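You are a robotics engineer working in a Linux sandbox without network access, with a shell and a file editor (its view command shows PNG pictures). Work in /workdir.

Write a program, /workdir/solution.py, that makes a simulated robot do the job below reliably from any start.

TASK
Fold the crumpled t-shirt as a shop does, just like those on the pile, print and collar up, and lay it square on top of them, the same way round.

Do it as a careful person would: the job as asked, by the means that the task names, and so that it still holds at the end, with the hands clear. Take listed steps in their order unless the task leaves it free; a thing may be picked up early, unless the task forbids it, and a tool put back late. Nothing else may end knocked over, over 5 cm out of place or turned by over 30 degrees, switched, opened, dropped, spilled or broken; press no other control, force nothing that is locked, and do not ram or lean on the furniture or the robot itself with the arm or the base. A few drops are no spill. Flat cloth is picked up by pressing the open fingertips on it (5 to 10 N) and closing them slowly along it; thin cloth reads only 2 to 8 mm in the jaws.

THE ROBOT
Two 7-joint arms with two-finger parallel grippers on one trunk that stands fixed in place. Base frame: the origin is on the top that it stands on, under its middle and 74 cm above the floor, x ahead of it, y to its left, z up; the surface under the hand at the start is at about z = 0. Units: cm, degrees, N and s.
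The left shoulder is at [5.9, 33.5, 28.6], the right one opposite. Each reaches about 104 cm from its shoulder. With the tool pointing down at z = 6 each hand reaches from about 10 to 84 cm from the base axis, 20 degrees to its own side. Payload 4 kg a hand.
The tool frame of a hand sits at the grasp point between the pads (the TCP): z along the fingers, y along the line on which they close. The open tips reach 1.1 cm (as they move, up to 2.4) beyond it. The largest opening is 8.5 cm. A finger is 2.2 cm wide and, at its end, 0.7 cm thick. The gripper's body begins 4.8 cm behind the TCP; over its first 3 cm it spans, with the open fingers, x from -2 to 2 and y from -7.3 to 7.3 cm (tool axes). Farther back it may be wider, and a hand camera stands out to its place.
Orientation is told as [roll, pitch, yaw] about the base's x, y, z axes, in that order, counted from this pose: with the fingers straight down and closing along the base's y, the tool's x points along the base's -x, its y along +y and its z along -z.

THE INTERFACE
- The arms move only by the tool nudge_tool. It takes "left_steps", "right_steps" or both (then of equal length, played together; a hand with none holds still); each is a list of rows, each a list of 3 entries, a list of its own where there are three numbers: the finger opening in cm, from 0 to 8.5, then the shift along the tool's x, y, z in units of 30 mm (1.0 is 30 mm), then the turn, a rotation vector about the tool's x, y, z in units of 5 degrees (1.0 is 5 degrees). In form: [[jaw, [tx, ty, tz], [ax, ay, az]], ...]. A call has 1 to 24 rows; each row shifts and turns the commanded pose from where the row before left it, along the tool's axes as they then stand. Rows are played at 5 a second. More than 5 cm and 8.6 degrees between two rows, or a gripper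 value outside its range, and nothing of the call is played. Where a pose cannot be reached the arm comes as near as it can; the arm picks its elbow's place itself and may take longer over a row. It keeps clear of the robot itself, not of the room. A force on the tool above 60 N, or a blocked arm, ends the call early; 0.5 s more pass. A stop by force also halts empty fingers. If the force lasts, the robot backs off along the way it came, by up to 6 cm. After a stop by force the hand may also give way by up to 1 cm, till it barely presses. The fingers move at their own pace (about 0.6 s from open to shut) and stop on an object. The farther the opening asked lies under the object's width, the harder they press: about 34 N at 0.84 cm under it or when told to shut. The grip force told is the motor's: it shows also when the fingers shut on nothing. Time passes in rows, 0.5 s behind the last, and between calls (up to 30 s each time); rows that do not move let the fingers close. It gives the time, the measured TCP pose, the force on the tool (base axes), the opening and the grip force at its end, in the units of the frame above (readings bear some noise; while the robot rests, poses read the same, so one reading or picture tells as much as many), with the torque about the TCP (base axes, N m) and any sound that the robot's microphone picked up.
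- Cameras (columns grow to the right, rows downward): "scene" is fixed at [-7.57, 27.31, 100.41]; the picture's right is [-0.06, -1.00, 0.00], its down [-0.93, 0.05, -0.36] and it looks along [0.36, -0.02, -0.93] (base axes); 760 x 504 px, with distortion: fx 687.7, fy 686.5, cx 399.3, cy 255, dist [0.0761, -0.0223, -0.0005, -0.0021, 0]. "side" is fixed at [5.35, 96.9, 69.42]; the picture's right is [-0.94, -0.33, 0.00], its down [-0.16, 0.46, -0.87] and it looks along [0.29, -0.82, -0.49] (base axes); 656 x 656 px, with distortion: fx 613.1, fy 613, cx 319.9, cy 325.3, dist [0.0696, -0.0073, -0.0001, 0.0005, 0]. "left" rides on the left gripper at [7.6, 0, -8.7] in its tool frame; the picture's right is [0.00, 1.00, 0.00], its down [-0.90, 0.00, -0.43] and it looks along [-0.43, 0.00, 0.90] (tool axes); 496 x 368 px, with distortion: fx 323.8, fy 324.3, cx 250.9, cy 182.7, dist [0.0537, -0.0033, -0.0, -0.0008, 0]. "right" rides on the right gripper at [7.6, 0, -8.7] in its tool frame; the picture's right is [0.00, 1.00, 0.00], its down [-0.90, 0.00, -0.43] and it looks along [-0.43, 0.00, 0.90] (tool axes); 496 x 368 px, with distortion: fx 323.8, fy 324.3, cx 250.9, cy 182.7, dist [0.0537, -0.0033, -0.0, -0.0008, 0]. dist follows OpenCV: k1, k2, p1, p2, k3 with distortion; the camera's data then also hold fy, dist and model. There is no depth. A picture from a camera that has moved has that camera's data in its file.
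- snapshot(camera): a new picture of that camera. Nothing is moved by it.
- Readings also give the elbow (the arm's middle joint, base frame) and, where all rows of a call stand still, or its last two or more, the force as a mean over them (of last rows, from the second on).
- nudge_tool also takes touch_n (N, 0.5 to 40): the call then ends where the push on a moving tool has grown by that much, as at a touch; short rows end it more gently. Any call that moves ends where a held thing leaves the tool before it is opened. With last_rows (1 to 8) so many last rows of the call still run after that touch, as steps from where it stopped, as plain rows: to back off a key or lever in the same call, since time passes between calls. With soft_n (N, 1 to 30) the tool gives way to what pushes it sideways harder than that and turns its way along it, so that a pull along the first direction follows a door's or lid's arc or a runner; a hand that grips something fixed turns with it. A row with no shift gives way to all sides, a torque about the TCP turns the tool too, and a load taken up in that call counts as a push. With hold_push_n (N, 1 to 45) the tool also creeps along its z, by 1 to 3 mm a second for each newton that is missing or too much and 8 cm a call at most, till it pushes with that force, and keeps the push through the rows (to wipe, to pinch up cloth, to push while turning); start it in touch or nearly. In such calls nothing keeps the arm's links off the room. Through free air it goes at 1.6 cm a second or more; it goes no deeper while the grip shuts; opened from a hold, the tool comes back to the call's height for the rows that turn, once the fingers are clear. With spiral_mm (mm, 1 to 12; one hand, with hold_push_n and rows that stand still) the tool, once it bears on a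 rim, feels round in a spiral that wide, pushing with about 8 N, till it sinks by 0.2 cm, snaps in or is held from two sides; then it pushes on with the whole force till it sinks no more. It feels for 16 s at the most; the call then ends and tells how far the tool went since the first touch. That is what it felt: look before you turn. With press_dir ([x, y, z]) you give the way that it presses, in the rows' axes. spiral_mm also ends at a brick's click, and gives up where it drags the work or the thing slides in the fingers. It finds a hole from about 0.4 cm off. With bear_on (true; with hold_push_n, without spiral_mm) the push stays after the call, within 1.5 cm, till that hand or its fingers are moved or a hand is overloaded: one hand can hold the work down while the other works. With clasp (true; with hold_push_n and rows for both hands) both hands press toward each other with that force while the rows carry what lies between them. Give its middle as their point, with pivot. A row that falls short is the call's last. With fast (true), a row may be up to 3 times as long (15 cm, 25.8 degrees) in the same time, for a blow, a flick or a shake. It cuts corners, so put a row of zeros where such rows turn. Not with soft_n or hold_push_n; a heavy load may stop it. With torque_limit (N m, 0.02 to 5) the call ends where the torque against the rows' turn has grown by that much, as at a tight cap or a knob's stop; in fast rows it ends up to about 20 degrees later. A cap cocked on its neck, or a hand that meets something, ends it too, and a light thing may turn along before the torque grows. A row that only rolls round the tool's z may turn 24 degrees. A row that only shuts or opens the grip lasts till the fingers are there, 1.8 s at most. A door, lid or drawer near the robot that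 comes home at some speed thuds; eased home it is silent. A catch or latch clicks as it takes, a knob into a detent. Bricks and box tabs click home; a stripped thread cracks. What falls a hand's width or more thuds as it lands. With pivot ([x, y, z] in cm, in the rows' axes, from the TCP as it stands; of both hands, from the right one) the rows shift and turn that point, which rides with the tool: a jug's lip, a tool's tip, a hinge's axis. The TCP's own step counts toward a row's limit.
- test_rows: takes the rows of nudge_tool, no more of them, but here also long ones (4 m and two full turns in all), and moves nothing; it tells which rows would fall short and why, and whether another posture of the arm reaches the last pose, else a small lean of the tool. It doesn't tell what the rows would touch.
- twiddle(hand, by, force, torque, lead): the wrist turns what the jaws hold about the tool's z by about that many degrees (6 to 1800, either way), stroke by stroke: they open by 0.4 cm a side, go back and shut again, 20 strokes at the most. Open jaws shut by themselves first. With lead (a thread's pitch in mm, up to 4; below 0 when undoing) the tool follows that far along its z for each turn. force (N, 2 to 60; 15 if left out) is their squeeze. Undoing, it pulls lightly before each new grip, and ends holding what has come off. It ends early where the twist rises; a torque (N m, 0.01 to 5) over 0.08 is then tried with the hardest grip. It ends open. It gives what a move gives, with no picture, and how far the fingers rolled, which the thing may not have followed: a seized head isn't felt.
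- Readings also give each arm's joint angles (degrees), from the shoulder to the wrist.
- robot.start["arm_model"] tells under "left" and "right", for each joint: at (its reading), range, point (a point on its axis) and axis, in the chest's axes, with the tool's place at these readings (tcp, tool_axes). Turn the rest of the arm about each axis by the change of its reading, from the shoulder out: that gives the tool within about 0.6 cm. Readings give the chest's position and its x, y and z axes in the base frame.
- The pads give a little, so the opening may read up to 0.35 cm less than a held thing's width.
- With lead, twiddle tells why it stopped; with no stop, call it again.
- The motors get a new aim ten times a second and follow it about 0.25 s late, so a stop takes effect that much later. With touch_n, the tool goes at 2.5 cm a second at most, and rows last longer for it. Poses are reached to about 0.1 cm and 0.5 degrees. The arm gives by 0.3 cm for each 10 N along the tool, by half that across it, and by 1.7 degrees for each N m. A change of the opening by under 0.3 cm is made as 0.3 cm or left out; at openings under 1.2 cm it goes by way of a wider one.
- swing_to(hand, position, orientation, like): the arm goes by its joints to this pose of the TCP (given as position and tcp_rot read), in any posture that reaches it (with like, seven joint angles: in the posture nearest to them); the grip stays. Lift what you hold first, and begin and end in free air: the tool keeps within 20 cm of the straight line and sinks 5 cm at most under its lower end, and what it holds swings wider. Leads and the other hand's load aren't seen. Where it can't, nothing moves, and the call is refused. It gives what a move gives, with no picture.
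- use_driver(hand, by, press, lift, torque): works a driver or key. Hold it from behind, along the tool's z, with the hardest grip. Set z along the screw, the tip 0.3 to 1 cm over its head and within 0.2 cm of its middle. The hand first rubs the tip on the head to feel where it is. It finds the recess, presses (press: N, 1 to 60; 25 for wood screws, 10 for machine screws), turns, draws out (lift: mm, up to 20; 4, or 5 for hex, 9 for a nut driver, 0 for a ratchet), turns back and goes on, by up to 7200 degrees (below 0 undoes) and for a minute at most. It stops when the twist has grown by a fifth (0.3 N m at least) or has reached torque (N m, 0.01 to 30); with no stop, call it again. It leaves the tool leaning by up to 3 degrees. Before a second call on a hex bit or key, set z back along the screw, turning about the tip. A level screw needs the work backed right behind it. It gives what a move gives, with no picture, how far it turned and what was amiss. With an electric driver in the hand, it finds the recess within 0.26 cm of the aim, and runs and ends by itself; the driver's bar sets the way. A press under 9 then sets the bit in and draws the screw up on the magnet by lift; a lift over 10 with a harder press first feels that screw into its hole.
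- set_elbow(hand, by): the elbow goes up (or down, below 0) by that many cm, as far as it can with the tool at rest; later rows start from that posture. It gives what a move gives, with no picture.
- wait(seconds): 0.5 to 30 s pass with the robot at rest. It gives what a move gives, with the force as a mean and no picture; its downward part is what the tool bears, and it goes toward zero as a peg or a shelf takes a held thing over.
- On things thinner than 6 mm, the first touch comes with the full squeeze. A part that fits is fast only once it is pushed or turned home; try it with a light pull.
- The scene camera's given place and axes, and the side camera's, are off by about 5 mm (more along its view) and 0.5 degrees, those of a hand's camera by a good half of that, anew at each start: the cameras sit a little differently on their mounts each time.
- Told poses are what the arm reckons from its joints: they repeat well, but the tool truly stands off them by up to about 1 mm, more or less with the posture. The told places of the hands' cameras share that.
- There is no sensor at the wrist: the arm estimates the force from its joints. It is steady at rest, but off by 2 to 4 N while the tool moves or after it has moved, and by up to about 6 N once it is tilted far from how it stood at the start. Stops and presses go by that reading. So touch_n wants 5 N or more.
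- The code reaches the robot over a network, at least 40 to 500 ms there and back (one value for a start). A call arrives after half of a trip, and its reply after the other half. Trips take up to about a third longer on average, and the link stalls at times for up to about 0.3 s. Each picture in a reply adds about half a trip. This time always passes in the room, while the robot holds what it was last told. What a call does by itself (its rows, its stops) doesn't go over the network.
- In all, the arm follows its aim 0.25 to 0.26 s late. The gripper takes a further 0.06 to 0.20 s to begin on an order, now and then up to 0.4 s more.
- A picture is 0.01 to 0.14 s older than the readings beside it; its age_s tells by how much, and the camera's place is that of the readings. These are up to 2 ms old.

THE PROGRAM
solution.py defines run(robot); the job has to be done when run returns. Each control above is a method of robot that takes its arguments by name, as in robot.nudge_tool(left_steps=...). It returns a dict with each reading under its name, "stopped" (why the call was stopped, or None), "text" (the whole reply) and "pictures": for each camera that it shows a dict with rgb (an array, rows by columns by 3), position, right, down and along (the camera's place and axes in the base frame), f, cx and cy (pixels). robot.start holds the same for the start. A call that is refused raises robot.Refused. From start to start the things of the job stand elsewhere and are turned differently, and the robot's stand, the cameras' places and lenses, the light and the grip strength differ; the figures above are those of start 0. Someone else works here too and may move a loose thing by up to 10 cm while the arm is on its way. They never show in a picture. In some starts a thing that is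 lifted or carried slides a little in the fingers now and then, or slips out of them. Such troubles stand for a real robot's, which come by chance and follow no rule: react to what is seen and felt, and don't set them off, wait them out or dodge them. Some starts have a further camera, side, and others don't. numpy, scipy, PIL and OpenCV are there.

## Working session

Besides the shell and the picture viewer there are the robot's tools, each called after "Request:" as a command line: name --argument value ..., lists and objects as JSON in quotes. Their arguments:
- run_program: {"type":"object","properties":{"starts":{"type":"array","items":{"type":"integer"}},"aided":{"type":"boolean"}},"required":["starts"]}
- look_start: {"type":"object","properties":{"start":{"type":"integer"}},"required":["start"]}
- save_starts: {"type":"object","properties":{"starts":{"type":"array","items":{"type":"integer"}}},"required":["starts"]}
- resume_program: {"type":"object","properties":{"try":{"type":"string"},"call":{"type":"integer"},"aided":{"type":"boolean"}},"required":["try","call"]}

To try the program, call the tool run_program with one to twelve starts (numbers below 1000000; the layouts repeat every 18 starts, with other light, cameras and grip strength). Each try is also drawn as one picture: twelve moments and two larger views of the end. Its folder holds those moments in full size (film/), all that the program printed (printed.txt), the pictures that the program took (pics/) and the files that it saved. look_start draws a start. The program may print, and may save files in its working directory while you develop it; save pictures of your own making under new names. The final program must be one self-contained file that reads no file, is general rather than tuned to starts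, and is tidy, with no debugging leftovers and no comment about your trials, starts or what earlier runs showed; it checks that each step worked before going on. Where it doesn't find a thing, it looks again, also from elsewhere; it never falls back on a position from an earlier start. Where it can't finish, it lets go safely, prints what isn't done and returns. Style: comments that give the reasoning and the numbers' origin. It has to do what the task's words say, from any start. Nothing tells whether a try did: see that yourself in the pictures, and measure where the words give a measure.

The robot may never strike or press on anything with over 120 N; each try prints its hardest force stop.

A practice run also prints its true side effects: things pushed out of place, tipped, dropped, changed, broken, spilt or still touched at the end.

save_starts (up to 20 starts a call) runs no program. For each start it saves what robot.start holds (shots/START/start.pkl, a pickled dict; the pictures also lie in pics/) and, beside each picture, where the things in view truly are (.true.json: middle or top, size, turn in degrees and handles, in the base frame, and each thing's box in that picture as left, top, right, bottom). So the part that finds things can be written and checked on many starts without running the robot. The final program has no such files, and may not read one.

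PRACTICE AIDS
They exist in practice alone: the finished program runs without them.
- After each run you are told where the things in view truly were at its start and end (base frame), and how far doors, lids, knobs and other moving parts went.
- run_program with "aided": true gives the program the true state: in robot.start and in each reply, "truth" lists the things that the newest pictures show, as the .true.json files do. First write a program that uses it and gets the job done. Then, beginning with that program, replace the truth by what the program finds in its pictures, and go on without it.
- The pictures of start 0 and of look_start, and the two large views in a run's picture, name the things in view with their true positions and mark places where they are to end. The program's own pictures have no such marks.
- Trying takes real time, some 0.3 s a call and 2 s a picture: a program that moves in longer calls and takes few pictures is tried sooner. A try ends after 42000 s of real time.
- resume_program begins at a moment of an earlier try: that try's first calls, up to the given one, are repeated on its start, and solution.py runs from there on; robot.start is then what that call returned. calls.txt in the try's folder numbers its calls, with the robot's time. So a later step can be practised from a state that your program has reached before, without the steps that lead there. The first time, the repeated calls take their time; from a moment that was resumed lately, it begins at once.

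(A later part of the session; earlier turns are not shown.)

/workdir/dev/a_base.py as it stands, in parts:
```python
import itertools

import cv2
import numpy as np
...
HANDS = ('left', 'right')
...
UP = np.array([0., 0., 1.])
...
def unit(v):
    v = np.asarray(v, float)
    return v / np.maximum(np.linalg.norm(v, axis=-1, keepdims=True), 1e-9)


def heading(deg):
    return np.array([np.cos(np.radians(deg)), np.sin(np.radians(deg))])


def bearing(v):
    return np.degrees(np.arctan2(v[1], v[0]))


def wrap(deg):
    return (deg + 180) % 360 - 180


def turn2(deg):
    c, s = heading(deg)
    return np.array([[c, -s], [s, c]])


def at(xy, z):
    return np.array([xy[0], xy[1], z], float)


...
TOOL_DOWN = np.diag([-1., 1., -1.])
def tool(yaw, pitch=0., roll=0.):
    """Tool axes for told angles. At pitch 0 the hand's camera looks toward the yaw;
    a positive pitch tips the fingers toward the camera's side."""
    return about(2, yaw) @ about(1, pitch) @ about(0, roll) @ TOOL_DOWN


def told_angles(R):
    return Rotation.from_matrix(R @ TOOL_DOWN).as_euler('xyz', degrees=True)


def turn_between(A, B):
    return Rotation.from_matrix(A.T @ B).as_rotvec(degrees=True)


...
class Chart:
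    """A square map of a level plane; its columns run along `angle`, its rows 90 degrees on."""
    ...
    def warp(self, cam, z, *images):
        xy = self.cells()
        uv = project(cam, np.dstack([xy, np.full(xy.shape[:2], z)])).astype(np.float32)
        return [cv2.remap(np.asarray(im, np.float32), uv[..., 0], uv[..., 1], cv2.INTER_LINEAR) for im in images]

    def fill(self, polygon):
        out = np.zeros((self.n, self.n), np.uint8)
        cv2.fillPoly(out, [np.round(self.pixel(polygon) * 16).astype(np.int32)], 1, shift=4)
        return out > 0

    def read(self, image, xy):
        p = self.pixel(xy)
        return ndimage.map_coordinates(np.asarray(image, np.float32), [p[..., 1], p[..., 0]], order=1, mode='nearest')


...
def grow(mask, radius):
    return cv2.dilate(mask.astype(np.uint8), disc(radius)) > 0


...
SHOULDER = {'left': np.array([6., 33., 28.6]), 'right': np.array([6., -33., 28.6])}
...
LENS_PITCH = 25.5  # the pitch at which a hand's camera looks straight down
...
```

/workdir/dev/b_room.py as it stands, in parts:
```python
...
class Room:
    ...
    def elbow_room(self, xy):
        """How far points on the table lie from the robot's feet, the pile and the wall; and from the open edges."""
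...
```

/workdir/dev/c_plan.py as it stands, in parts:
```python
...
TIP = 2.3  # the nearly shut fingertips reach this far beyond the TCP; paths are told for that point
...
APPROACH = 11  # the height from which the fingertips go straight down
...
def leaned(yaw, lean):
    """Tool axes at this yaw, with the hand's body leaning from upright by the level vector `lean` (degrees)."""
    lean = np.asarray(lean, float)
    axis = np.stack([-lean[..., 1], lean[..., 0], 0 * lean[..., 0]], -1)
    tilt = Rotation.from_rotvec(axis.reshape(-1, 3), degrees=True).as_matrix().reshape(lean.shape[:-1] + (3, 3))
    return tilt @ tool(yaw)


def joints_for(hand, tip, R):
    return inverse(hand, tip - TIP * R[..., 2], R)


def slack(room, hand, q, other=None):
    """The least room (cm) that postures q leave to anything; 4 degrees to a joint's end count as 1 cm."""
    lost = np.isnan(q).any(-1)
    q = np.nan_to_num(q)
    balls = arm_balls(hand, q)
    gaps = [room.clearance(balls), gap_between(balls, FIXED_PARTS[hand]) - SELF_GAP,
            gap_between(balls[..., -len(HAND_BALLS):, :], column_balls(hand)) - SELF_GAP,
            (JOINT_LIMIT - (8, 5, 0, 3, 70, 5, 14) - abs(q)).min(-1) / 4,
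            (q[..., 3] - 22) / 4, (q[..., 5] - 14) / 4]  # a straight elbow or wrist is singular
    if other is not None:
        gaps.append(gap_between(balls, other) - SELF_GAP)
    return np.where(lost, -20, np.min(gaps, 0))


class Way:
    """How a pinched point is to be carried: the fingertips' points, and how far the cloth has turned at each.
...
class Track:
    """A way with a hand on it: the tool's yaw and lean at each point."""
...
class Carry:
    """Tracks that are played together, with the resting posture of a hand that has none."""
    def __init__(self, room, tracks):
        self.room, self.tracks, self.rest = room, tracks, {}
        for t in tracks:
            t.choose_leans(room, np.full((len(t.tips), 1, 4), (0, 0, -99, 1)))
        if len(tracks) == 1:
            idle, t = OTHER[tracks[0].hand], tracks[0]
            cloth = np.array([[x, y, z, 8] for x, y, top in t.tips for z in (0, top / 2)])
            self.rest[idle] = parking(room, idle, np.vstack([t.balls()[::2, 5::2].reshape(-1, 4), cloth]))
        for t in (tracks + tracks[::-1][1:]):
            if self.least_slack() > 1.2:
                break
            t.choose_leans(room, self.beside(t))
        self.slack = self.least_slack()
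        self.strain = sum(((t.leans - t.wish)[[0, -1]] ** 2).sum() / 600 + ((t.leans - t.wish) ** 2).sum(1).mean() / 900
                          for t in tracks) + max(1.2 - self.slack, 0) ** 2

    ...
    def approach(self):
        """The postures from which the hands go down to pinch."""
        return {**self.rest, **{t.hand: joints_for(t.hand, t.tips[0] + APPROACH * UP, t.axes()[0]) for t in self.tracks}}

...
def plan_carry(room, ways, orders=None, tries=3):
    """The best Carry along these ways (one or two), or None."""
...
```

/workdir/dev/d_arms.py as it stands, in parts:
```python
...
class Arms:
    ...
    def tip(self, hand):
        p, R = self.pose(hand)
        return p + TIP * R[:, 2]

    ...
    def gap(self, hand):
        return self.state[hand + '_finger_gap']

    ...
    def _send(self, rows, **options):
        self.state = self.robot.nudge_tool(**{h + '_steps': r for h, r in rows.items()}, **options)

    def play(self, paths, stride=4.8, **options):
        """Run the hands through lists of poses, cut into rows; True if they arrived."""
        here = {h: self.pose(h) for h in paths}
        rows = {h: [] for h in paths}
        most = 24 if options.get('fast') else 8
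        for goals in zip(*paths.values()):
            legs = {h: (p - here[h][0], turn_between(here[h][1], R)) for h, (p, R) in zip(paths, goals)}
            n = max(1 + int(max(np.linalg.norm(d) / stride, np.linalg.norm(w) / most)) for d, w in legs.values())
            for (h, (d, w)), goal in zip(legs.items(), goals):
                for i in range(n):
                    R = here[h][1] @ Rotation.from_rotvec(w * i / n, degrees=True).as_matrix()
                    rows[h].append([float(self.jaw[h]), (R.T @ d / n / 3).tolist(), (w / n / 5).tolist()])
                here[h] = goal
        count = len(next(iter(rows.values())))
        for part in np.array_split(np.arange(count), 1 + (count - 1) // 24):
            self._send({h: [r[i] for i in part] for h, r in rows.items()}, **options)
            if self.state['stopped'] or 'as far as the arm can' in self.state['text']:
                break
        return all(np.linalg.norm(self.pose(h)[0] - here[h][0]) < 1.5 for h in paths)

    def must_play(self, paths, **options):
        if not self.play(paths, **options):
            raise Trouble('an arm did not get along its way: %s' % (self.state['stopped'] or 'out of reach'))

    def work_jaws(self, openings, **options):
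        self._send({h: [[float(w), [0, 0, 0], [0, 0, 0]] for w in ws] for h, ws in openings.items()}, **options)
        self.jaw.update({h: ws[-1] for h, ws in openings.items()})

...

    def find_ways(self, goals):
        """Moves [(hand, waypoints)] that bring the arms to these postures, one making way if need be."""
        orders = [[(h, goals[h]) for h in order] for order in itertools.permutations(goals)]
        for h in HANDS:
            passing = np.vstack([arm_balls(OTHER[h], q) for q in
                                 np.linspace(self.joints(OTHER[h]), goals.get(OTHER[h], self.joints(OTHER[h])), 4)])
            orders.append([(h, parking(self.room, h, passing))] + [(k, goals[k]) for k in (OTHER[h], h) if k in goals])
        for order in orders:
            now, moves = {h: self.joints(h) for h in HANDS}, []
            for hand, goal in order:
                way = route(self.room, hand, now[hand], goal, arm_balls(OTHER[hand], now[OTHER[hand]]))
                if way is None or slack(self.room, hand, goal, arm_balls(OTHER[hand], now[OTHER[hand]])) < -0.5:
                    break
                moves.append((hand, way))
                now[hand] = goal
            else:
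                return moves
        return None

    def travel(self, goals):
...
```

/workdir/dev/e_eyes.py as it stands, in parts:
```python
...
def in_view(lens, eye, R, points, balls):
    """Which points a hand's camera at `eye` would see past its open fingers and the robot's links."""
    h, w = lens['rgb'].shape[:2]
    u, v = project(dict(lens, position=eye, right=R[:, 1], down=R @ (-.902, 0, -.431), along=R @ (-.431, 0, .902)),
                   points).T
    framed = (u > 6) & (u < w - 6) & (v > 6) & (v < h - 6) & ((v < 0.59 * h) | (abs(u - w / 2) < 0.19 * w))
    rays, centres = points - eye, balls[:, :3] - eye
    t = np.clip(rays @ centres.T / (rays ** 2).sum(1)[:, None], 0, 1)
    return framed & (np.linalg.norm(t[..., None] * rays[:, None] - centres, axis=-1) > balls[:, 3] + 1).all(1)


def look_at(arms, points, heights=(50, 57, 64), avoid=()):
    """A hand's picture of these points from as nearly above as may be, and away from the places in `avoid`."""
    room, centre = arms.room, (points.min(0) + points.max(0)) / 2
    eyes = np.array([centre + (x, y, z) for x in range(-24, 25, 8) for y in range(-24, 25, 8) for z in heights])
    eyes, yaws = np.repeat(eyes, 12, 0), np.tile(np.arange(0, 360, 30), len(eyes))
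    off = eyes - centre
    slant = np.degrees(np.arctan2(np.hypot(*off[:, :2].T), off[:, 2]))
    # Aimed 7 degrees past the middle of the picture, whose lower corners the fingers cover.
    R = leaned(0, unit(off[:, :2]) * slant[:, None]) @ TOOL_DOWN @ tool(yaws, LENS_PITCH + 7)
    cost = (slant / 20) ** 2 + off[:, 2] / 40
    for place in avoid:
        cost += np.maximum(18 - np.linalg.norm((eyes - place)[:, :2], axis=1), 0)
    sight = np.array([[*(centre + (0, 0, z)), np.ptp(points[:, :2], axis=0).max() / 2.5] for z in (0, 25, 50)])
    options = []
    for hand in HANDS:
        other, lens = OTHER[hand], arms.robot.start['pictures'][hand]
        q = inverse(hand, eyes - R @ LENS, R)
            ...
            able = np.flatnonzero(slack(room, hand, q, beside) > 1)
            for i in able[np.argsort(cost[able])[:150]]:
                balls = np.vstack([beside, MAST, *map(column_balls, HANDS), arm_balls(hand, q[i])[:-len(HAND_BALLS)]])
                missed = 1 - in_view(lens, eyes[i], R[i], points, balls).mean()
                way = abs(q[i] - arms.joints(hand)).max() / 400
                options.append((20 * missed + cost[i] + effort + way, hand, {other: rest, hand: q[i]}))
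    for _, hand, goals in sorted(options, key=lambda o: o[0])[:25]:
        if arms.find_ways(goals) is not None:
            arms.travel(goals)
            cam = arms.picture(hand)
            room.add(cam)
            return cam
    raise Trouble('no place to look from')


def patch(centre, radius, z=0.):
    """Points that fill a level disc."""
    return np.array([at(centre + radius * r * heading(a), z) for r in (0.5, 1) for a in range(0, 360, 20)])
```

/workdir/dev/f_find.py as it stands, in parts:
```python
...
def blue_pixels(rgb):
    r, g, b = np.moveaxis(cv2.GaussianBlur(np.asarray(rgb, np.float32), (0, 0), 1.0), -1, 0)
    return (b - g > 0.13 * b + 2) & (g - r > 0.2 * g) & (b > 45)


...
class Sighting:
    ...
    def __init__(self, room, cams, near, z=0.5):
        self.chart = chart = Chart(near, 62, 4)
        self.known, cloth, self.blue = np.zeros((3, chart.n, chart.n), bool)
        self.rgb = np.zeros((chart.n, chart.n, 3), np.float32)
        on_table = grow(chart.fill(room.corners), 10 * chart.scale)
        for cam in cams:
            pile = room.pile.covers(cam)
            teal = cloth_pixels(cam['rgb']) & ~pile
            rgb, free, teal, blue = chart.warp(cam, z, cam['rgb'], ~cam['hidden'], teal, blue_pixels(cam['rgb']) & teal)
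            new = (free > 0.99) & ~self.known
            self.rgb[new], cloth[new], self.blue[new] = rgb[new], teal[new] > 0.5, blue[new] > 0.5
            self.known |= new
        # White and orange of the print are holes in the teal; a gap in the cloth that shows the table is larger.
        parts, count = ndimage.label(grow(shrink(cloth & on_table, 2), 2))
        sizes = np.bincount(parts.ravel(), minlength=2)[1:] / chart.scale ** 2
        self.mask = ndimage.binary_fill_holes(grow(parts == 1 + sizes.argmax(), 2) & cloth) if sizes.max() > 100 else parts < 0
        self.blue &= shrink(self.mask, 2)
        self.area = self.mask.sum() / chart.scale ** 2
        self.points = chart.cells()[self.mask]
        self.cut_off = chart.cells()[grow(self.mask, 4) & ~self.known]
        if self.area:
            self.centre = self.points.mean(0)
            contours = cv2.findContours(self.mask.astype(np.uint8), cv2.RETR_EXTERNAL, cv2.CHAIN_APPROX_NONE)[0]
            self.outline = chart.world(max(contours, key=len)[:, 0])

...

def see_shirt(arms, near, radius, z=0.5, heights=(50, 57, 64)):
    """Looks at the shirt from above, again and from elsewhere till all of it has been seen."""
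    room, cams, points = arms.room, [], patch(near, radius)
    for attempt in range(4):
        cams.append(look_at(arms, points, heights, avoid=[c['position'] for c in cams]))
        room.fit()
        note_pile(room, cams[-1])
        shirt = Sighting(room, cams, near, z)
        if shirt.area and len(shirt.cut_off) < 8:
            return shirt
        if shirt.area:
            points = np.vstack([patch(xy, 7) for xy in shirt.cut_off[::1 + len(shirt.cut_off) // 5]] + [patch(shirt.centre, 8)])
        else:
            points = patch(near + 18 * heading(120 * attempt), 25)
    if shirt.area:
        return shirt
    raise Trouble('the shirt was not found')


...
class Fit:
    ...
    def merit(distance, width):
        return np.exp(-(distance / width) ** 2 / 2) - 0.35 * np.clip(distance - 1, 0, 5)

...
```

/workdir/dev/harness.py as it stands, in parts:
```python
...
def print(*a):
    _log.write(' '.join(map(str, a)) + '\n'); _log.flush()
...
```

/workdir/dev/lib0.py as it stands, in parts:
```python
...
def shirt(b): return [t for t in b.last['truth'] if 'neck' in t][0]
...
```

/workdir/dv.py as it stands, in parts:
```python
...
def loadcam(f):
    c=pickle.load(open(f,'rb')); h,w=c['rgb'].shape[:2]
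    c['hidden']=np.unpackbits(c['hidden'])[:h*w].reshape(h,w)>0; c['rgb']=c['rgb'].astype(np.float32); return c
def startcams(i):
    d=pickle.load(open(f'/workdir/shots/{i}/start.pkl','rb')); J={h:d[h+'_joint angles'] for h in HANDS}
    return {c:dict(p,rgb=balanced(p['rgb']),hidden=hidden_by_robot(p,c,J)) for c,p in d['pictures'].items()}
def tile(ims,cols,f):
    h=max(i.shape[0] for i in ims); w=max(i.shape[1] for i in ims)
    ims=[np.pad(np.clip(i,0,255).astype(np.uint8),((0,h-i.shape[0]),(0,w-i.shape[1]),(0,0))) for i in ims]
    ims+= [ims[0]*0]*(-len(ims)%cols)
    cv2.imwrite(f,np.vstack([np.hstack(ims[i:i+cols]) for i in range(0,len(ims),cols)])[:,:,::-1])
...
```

View /workdir/view/a.png

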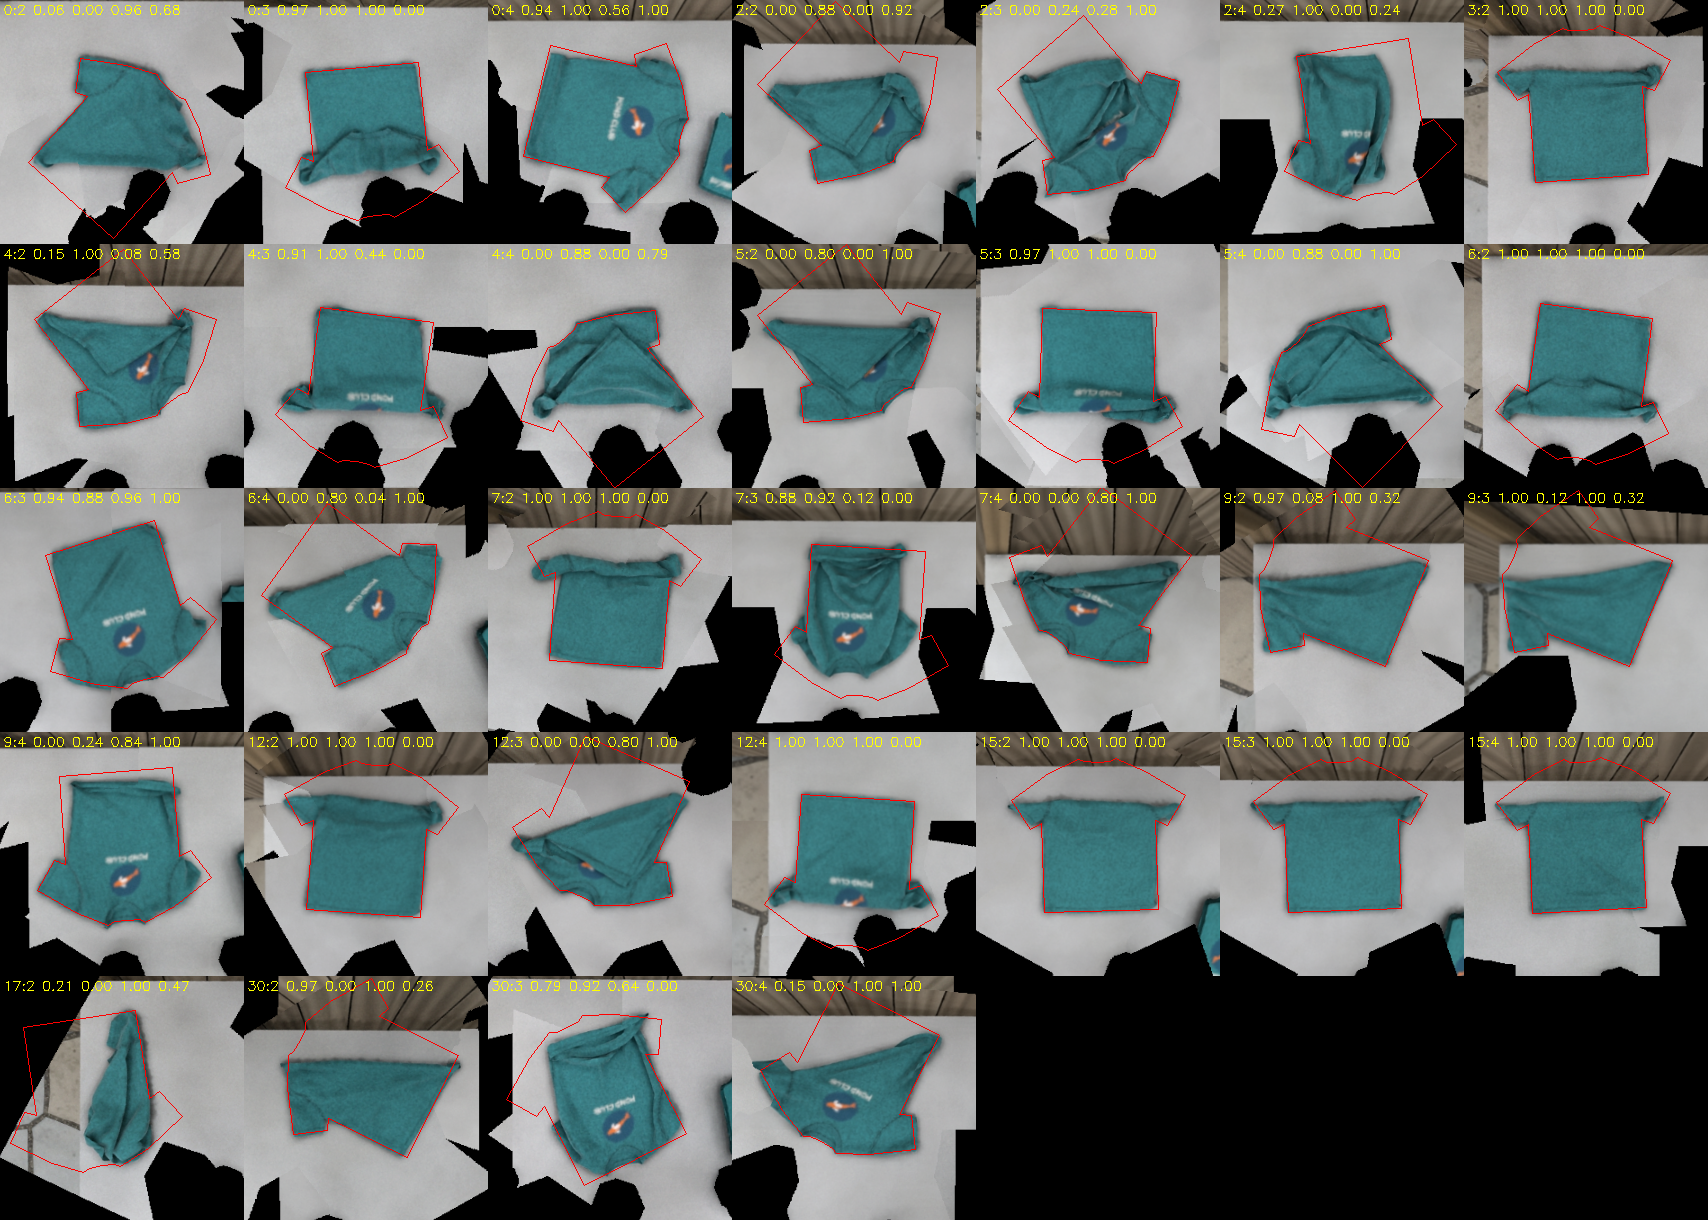

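```bash
cd /workdir && cat > dev/g_cloth.py <<'E'


# ---------------------------------------------------------------- handling cloth

CLOSE_ROWS = [1, 1, .75, .5, .25, 0, 0]


def pinch(arms, carry, opening=3.5):
    """Brings the hands to the start of their tracks and pinches the cloth there; True if all hold some."""
    arms.travel(carry.approach())
    arms.jaw.update({h: opening for h in carry.hands})
    # Aimed just over the cloth; the press itself finds it.
    arms.must_play({h: [(p + 2.5 * UP, R), (p, R)] for h, [(p, R)] in carry.paths(0, 1).items()})
    arms.work_jaws({h: [opening * part for part in CLOSE_ROWS] for h in carry.hands}, hold_push_n=7)
    return len(holding(arms, carry.hands)) == len(carry.hands)


def holding(arms, hands):
    """Empty jaws read 0; the thinnest pinch of this cloth reads 1.5 mm."""
    return [h for h in hands if arms.gap(h) > 0.09]


def let_go(arms, hands, away=(0, 0), opening=3.):
    """Opens a little, so that the fingers do not shove the cloth, and draws them up and away."""
    arms.work_jaws({h: [opening] for h in hands})
    paths = {}
    for h in hands:
        p, R = arms.pose(h)
        paths[h] = [(p + at(away, 2), R), (p + at(away, max(6, APPROACH + TIP - p[2])), R)]
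    arms.play(paths)


def set_down(arms, hand, depth):
    """After a slip: the hand that still holds the shirt lays it out alone, well inside the table."""
    room, (p, R), tip = arms.room, arms.pose(hand), arms.tip(hand)
    lean = unit(-R[:2, 2]) * np.degrees(np.arccos(min(1, -R[2, 2])))
    yaw = told_angles(leaned(0, lean) @ TOOL_DOWN @ np.eye(3) @ TOOL_DOWN.T @ TOOL_DOWN)[2]
    yaw = told_angles((leaned(0, lean) @ TOOL_DOWN).T @ R)[2]
    places = Chart(tip[:2], 40, 0.25).cells().reshape(-1, 2)
    cost = np.maximum(16 - np.min(room.elbow_room(places), 0), 0) + np.linalg.norm(places - tip[:2], axis=1) / 12
    for place in places[np.argsort(cost + room.ease.low(hand, places))[:40:4]]:
        over = at(place, tip[2])
        tips = np.vstack([np.linspace(tip, over, 4), np.linspace(over, at(place, 5), 5)[1:]])
        carry = Carry(room, [Track(hand, Way(tips, 0, 0), yaw, lean)])
        if carry.slack > 0 and arms.find_ways(carry.rest, making_way=False) is not None:
            arms.travel(carry.rest)
            arms.play(carry.paths(1))
            break
    let_go(arms, [hand])


class Ease:
    """Maps of how far a hand must lean to work at a place: on the table, and at the height of a hanging shirt."""

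    def __init__(self, room):
        self.chart, self.maps = Chart((10, 0), 96, 0.25), {}
        cells = self.chart.cells()
        near = room.elbow_room(cells)[1] > -16
        for hand, z in itertools.product(HANDS, (1, 42)):
            xy = cells[near]
            out, cost = unit(xy - SHOULDER[hand][:2]), np.full(len(xy), 20.)
            for lean, side in itertools.product((0, -15, 15, -30, 30, -45), (60, 180, 300)):
                R = leaned(bearing(out.T) + side, out * lean)
                room_left = slack(room, hand, joints_for(hand, np.c_[xy, np.full(len(xy), z)], R))
                cost = np.minimum(cost, (lean / (25 if z < 9 else 45)) ** 2 + np.maximum(2 - room_left, 0) ** 2)
            self.maps[hand, z] = np.full(near.shape, 20.)
            self.maps[hand, z][near] = cost

    def low(self, hand, xy):
        return self.chart.read(self.maps[hand, 1], np.atleast_2d(xy))

    def high(self, hand, xy):
        return self.chart.read(self.maps[hand, 42], np.atleast_2d(xy))

    def pair(self, first, second):
        """For two hands that work side by side, each at its list of places."""
        costs = []
        for a, b in ((first, second), (second, first)):
            crossed = abs(wrap(bearing(np.atleast_2d(b[0] - a[0]).T) + 90))
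            costs.append(sum(self.low('left', p) for p in a) / len(a) + sum(self.low('right', p) for p in b) / len(b)
                         + (np.maximum(crossed - 60, 0) / 40) ** 2)
        return np.minimum(*costs)


class Lay:
    """Lifting the shirt by one or two points till it hangs, and laying it out by drawing it over the table.
    The lay's own frame has its origin where the hands end, and y toward where they go.

    points, closings: where the jaws pinch, and along which bearings they close.
    out: the bearing from the cloth to the held edge. Drawn that way, the shirt keeps its face up.
    span: the hands' distance with the edge taut; felt by force unless `known`.
    cover: points, in the lay's frame, that the cloth will cover."""
    DRAG = 5  # the far end is drawn this far over the table, which pulls out its folds
    TOP = 8  # index of the point at which the shirt hangs and is stretched

    def __init__(self, points, closings, out, span, cover, flips=(False, True), known=False, splay=None,
                 lean=(0, 0), play=30, level=0., thick=0.):
        self.points, self.closings, self.out, self.span = np.array(points), closings, out, span
        self.cover, self.flips, self.known, self.splay = cover, flips, known, splay
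        self.lean, self.play, self.level, self.thick = lean, play, level, thick
        self.depth, self.two = -cover[:, 1].min(), len(points) == 2

    def ways(self, end, toward, flip, long_way=False):
        n, turn = heading(toward), wrap(toward - self.out - 180 * flip)
        turn -= 360 * np.sign(turn) * long_way
        middle, edge = self.points.mean(0), self.points[-1] - self.points[0]
        apart = np.linalg.norm(edge)
        height, top = self.level + self.depth + 3, end - n * (self.depth + self.DRAG)
        over = middle - heading(self.out) * self.depth / 3 + 0.15 * (top - middle)
        loose = (min(apart, self.span) - 1 if self.known else np.clip(apart, 20, 0.75 * self.span)) if self.two else 0
        # Columns: the middle of the held edge, its height, the hands' distance, the part of the turn made.
        keys = np.array([[*middle, 0.5 + self.thick, apart, 0],
                         [*(0.85 * middle + 0.15 * over), 7, 0.7 * apart + 0.3 * loose, 0],
                         [*over, 0.85 * height, loose, 0.15], [*top, height, loose, 1], [*top, height, self.span, 1],
                         [*end, self.level + 1.5 + self.thick, self.span, 1]])
        steps = np.array([0, 1, 4, 7, self.TOP, 14])
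        index = np.arange(steps[-1] + 1)
        rows = np.array([np.interp(index, steps, column) for column in keys.T]).T
        along = heading(bearing(edge) + turn * rows[:, 4]).T * rows[:, 3:4] / 2
        # Turning the shirt over, the fingers turn over with its edge as far as they can.
        wish = flip * (np.interp(index, (0, 3), (self.lean[0], 0))[:, None] * heading(self.out)
                       + np.interp(index, (self.TOP + 1, 13), (0, self.lean[1]))[:, None] * n)
        ways = []
        for sign, closing in zip((-1, 1), self.closings):
            turns = turn * rows[:, 4]
            if self.splay:  # a crumpled corner is untwisted till it points out of the cloth
                into = bearing(-n * heading(self.splay)[0] - sign * unit(along[-1]) * heading(self.splay)[1])
                turns = turns + wrap(into - closing - turn) * np.minimum(index / 5, 1)
            ways.append(Way(np.c_[rows[:, :2] + sign * along, rows[:, 2]], turns, closing, self.play, wish))
        return ways

    def carry_to(self, room, end, toward, flip, orders=None, long_way=False):
        ways = self.ways(end, toward, flip, long_way)
        curtain = np.linspace(ways[0].tips, ways[-1].tips, 9)[:, 3:, :2].reshape(-1, 1, 2)
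        if (np.linalg.norm(curtain - [(0, 0), (6, 33), (6, -33)], axis=-1) < (5, 7, 7)).any():
            return None
        return plan_carry(room, ways, orders, tries=2 if orders else 4)

    def plan(self, room, merit=None, check=None):
        """Tries the placements with the most room and the least turning first. `merit` adds to their cost what
        comes next, `check` does so thoroughly for the few that are tried."""
        ends = np.array([(x, y) for x in range(-60, 91, 3) for y in range(-90, 91, 3)], float)
        ends = ends[np.min(room.elbow_room(ends), 0) > 1]
        ease, options, line = room.ease, [], bearing(self.points[-1] - self.points[0])
        last = self.cover[self.cover[:, 1] < 8 - self.depth] - (0, self.DRAG)
        for toward in room.angle + np.arange(0, 360, 15):
            n, axes = heading(toward), turn2(toward - 90)
            blocked, edge = room.elbow_room(ends[:, None] + self.cover @ axes.T)
            start = room.elbow_room(ends[:, None] + last @ axes.T)[0]
            cost = 7 * (np.maximum(4 - blocked, 0) ** 2).mean(1) + 2 * (np.maximum(7 - edge, 0) ** 2).mean(1) ** 0.8 \
                + 0.2 * (np.maximum(1 - start, 0) ** 2).mean(1) + (merit(ends, toward) if merit else 0)
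            for flip, hands in itertools.product(self.flips, itertools.permutations(HANDS, len(self.points))):
                turn = wrap(toward - self.out - 180 * flip)
                total, half = cost + (turn / 150) ** 2, heading(line + turn) * self.span / 2
                for hand, sign, point in zip(hands, (-1, 1), self.points):
                    total = total + ease.low(hand, ends + sign * half) + ease.low(hand, point) \
                        + ease.high(hand, ends + sign * half - n * (self.depth + self.DRAG))
                if self.two:  # the left hand had better stay on the left all through the turn
                    crossed = abs(wrap(line + np.linspace(0, turn, 5) + (90 if hands[0] == 'left' else -90)))
                    total = total + ((np.maximum(crossed - 60, 0) / 40) ** 2)[[0, -1]].sum() + 20 * (crossed.max() > 150)
                options += [(total[i], i, toward, flip, hands) for i in np.argsort(total)[:25]]
        best, tried = None, []
        for cost, i, toward, flip, hands in sorted(options):
            if any((flip, hands) == o[2:] and np.linalg.norm(ends[i] - o[0]) + abs(wrap(toward - o[1])) / 3 < 8 for o in tried):
                continue
            if len(tried) >= 45 or (best and (cost + 1 > best[0] or len(tried) > 16)):
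                break
            tried.append((ends[i], toward, flip, hands))
            carry = self.carry_to(room, ends[i], toward, flip, [hands])
            if carry:
                cost += carry.strain / 3 + (check(ends[i], toward) if check else 0)
                if best is None or cost < best[0]:
                    best = cost, carry, ends[i], toward, flip
        if best:
            self.cost, self.carry, self.end, self.toward, self.flip = best
        return best is not None

    def perform(self, arms, opening=3.5):
        """True if the shirt was held all the way. Leaves in `centre` where to look for it."""
        carry, hands = self.carry, self.carry.hands
        self.centre = self.points.mean(0) - heading(self.out) * self.depth / 2
        if not pinch(arms, carry, opening):
            let_go(arms, hands)
            return False
        for first, end in ((1, self.TOP), (self.TOP, self.TOP + 1), (self.TOP + 1, None)):
            if first == self.TOP and self.two and not self.known:
                self.stretch(arms)
            else:
                arms.must_play(carry.paths(first, end), stride=4.4)
            held = holding(arms, hands)
            if len(held) < len(hands):
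                if held and end:
                    set_down(arms, held[0], self.depth)
                else:
                    let_go(arms, hands)
                self.centre = arms.tip((held or hands)[0])[:2]
                return False
        let_go(arms, hands, heading(self.toward))
        self.centre = self.end - heading(self.toward) * self.depth / 2
        return True

    def stretch(self, arms):
        """Apart till the edge is taut; the stop comes 0.25 s late, and that much is given back."""
        carry = self.carry
        arms.play(carry.paths(self.TOP, self.TOP + 1), stride=1.5, touch_n=5)
        apart = arms.tip(carry.hands[1]) - arms.tip(carry.hands[0])
        self.held = np.linalg.norm(apart) - (2 if arms.state['stopped'] else 0)
        for t, sign in zip(carry.tracks, (1, -1)):
            t.tips[self.TOP:] += sign * unit(apart) * (self.span - self.held) / 2


def cover_of(polygon):
    """Points 4 cm apart that fill a polygon, with its corners."""
    polygon = np.asarray(polygon, float)
    chart = Chart(polygon.mean(0), 40, 0.25)
    return np.vstack([chart.cells()[chart.fill(polygon)], polygon])


def fold_ways(points, targets, closings, level, lean, play=15):
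    """Arcs over a fold line. They are flatter than circles, so that the part left lying is never pulled;
    the fingers turn over with the cloth as far as they can."""
    t = np.linspace(0, 1, 9)[:, None]
    ways = []
    for p, q, closing in zip(points, targets, closings):
        z = level[0] + (level[1] - level[0]) * t + 0.36 * np.linalg.norm(q - p) * np.sin(np.pi * t)
        ways.append(Way(np.hstack([p + (q - p) * (1 - np.cos(np.pi * t)) / 2, z]), 0, closing, play,
                        unit(q - p) * (lean[1] * t - lean[0] * (1 - t))))
    return ways


def fold_over(arms, carry, opening=3.5):
    """True if the cloth was held all the way."""
    if pinch(arms, carry, opening):
        arms.must_play(carry.paths(1), stride=3)
    held = holding(arms, carry.hands) == carry.hands
    let_go(arms, carry.hands, unit(carry.tracks[0].tips[-1, :2] - carry.tracks[0].tips[0, :2]) * held)
    return held
E
python3 - <<'E'
s=open('/workdir/dev/g_cloth.py').read()
s=s.replace("    yaw = told_angles(leaned(0, lean) @ TOOL_DOWN @ np.eye(3) @ TOOL_DOWN.T @ TOOL_DOWN)[2]\n","")
open('/workdir/dev/g_cloth.py','w').write(s)
s=open('/workdir/dev/c_plan.py').read()
s=s.replace("        self.room, self.tracks, self.rest = room, tracks, {}\n","        self.room, self.tracks, self.hands, self.rest = room, tracks, [t.hand for t in tracks], {}\n")
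s=s.replace("(q[..., 3] - 22) / 4,","(q[..., 3] - 26) / 5,")
open('/workdir/dev/c_plan.py','w').write(s)
s=open('/workdir/dev/d_arms.py').read()
a=s.index("    def play("); b=s.index("    def must_play")
s=s[:a]+'''    def play(self, paths, stride=4.8, **options):
        """Run the hands through lists of poses; True if they arrived. A row that falls short ends its call,
        so the rest is sent again from there, without the pose that was out of reach."""
        goals = list(zip(*paths.values()))
        while goals:
            here = {h: self.pose(h) for h in paths}
            rows, leg_of_row = {h: [] for h in paths}, []
            for leg, goal in enumerate(goals):
                steps = {h: (p - here[h][0], turn_between(here[h][1], R)) for h, (p, R) in zip(paths, goal)}
                n = max(1 + int(max(np.linalg.norm(d) / stride, np.linalg.norm(w) / 8.3)) for d, w in steps.values())
                for (h, (d, w)), pose in zip(steps.items(), goal):
                    for i in range(n):
                        R = here[h][1] @ Rotation.from_rotvec(w * i / n, degrees=True).as_matrix()
                        rows[h].append([float(self.jaw[h]), (R.T @ d / n / 3).tolist(), (w / n / 5).tolist()])
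                    here[h] = pose
                leg_of_row += [leg] * n
            self._send({h: r[:24] for h, r in rows.items()}, **options)
            if self.state['stopped']:
                return False
            short = re.search(r'as far as the arm can: row (\\d+)', self.state['text'])
            goals = goals[leg_of_row[int(short[1]) - 1] + 1:] if short else goals[(leg_of_row + [len(goals)])[min(24, len(leg_of_row))]:]
        return all(np.linalg.norm(self.pose(h)[0] - path[-1][0]) < 2 for h, path in paths.items())

'''+s[b:]
s=s.replace("""        if not self.play(paths, **options):
            raise Trouble""","""        \"\"\"Like play, but only the cloth's slipping out may end the move early.\"\"\"
        if not self.play(paths, **options) and 'left the tool' not in (self.state['stopped'] or ''):
            raise Trouble""")
s=s.replace("def find_ways(self, goals):","def find_ways(self, goals, making_way=True):").replace("""        for h in HANDS:
            passing""","""        for h in HANDS if making_way else ():
            passing""")
open('/workdir/dev/d_arms.py','w').write(s)
s=open('/workdir/dev/a_base.py').read()
s=s.replace("import itertools\n","import itertools\nimport re\n")
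open('/workdir/dev/a_base.py','w').write(s)
E
sed -n '/def hidden_by_robot/,$p' dev/a_base.py | tail -12; python3 - <<'E'
import sys; sys.path.insert(0,'/workdir')
from dv import *
ims=[]
for f in ('runs/008_start0/cam002.pkl',*sorted(glob.glob('runs/008_start0/cam*.pkl'))[3:11]):
    c=loadcam('/workdir/'+f); im=c['rgb'].copy(); im[c['hidden']]=im[c['hidden']]*.6+(100,0,0); ims.append(im)
tile(ims,3,'/workdir/view/a.png')
E
```

```text
        outline = outline[outline[:, 0] > -5e3]
        if len(outline) > 2:
            cv2.fillConvexPoly(mask, cv2.convexHull(outline.astype(np.int32)), 1)
    if name in HANDS:
        # The hand's own open fingers: blocks from 4 cm out, 1.5 cm beyond the TCP and back.
        for side in (-1, 1):
            block = np.array(list(itertools.product((-1.6, 1.6), (3.9 * side, 6.2 * side), (1.6, -4.5)))) - LENS
            view = dict(cam, position=np.zeros(3), right=np.array([0, 1., 0]),
                        down=np.array([-.902, 0, -.431]), along=np.array([-.431, 0, .902]))
            outline = np.vstack([project(view, block), [[w / 2 + side * w * 0.6, h * 0.85], [w / 2 + side * w * 0.6, h * 1.2]]])
            cv2.fillConvexPoly(mask, cv2.convexHull(outline.astype(np.int32)), 1)
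    return mask > 0
```

View /workdir/view/a.png

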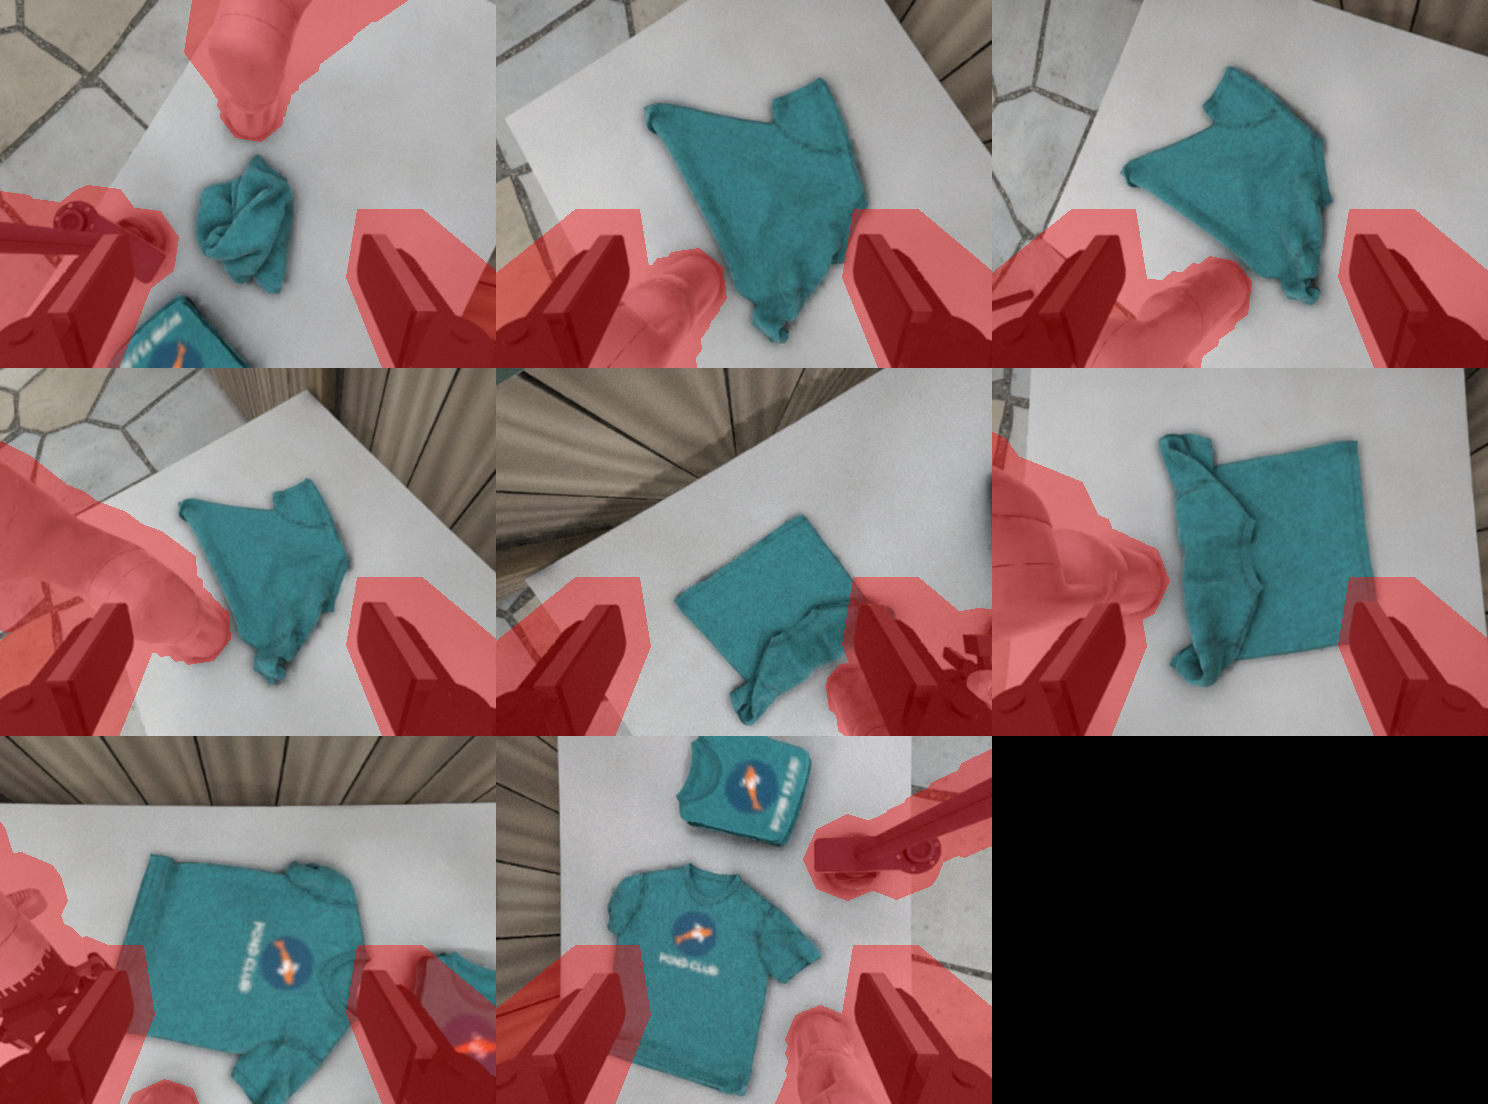

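```bash
cd /workdir && python3 - <<'E'
s=open('dev/a_base.py').read()
s=s.replace("(-1.6, 1.6), (3.9 * side, 6.2 * side), (1.6, -4.5)","(-1.25, 1.3), (4.05 * side, 5.5 * side), (1.3, -4.5)").replace("blocks from 4 cm out, 1.5 cm beyond the TCP and back.","blocks from 4 cm out, and from just beyond their tips back.")
s=s.replace("[[w / 2 + side * w * 0.6, h * 0.85], [w / 2 + side * w * 0.6, h * 1.2]]","[[w / 2 + side * w * 0.6, h * 0.9], [w / 2 + side * w * 0.6, h * 1.2]]")
open('dev/a_base.py','w').write(s)
s=open('dev/f_find.py').read()
s=s.replace("""            rgb, free, teal, blue = chart.warp(cam, z, cam['rgb'], ~cam['hidden'], teal, blue_pixels(cam['rgb']) & teal)
""","""            free = ~cam['hidden'] | teal  # nothing on the robot is teal
            rgb, free, teal, blue = chart.warp(cam, z, cam['rgb'], free, teal, blue_pixels(cam['rgb']) & teal)
""")
s=s.replace("chart.cells()[grow(self.mask, 4) & ~self.known]","chart.cells()[grow(self.mask, 2) & ~self.known]")
s=s.replace("def see_shirt(arms, near, radius, z=0.5, heights=(50, 57, 64)):","def see_shirt(arms, points, z=0.5, heights=(52, 60, 68)):")
s=s.replace("room, cams, points = arms.room, [], patch(near, radius)","room, cams, near = arms.room, [], points.mean(0)[:2]")
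s=s.replace("len(shirt.cut_off) < 8","len(shirt.cut_off) < 24")
open('dev/f_find.py','w').write(s)
s=open('dev/e_eyes.py').read()
s=s.replace("((v < 0.59 * h) | (abs(u - w / 2) < 0.19 * w))","((v < 0.6 * h) | (abs(u - w / 2) < 0.2 * w))")
s=s.replace("""    # Aimed 7 degrees past the middle of the picture, whose lower corners the fingers cover.""","""    # Aimed 10 degrees past the middle of the picture, whose lower corners the fingers cover.""").replace("LENS_PITCH + 7","LENS_PITCH + 10")
s=s.replace("""            arms.travel(goals)
            cam =""","""            arms.travel(goals)
            if arms.jaw[hand] < 8.5:
                arms.work_jaws({hand: [8.5]})
            cam =""")
open('dev/e_eyes.py','w').write(s)
E
python3 - <<'E'
import sys; sys.path.insert(0,'/workdir')
from dv import *
ims=[]
for s in (0,5,9):
  for n in ('left','right'):
    c=startcams(s)[n]; im=c['rgb'].copy(); im[c['hidden']]=im[c['hidden']]*.6+(100,0,0); ims.append(im[180:])
tile(ims,2,'/workdir/view/a.png')
c=startcams(0)['left']
print({round(float(startcams(s)['scene']['f']),2):s for s in range(18)})
R=tool(0,LENS_PITCH+10); print(R@(-.431,0,.902), R@(-.902,0,-.431))
E
```

```text
{687.7: 16, 433.1: 1, 614.5: 4, 407.3: 6, 607.0: 9, 673.8: 12, 638.5: 17}
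[-0.17291028  0.         -0.98461517] [ 0.98461517  0.         -0.17291028]
```

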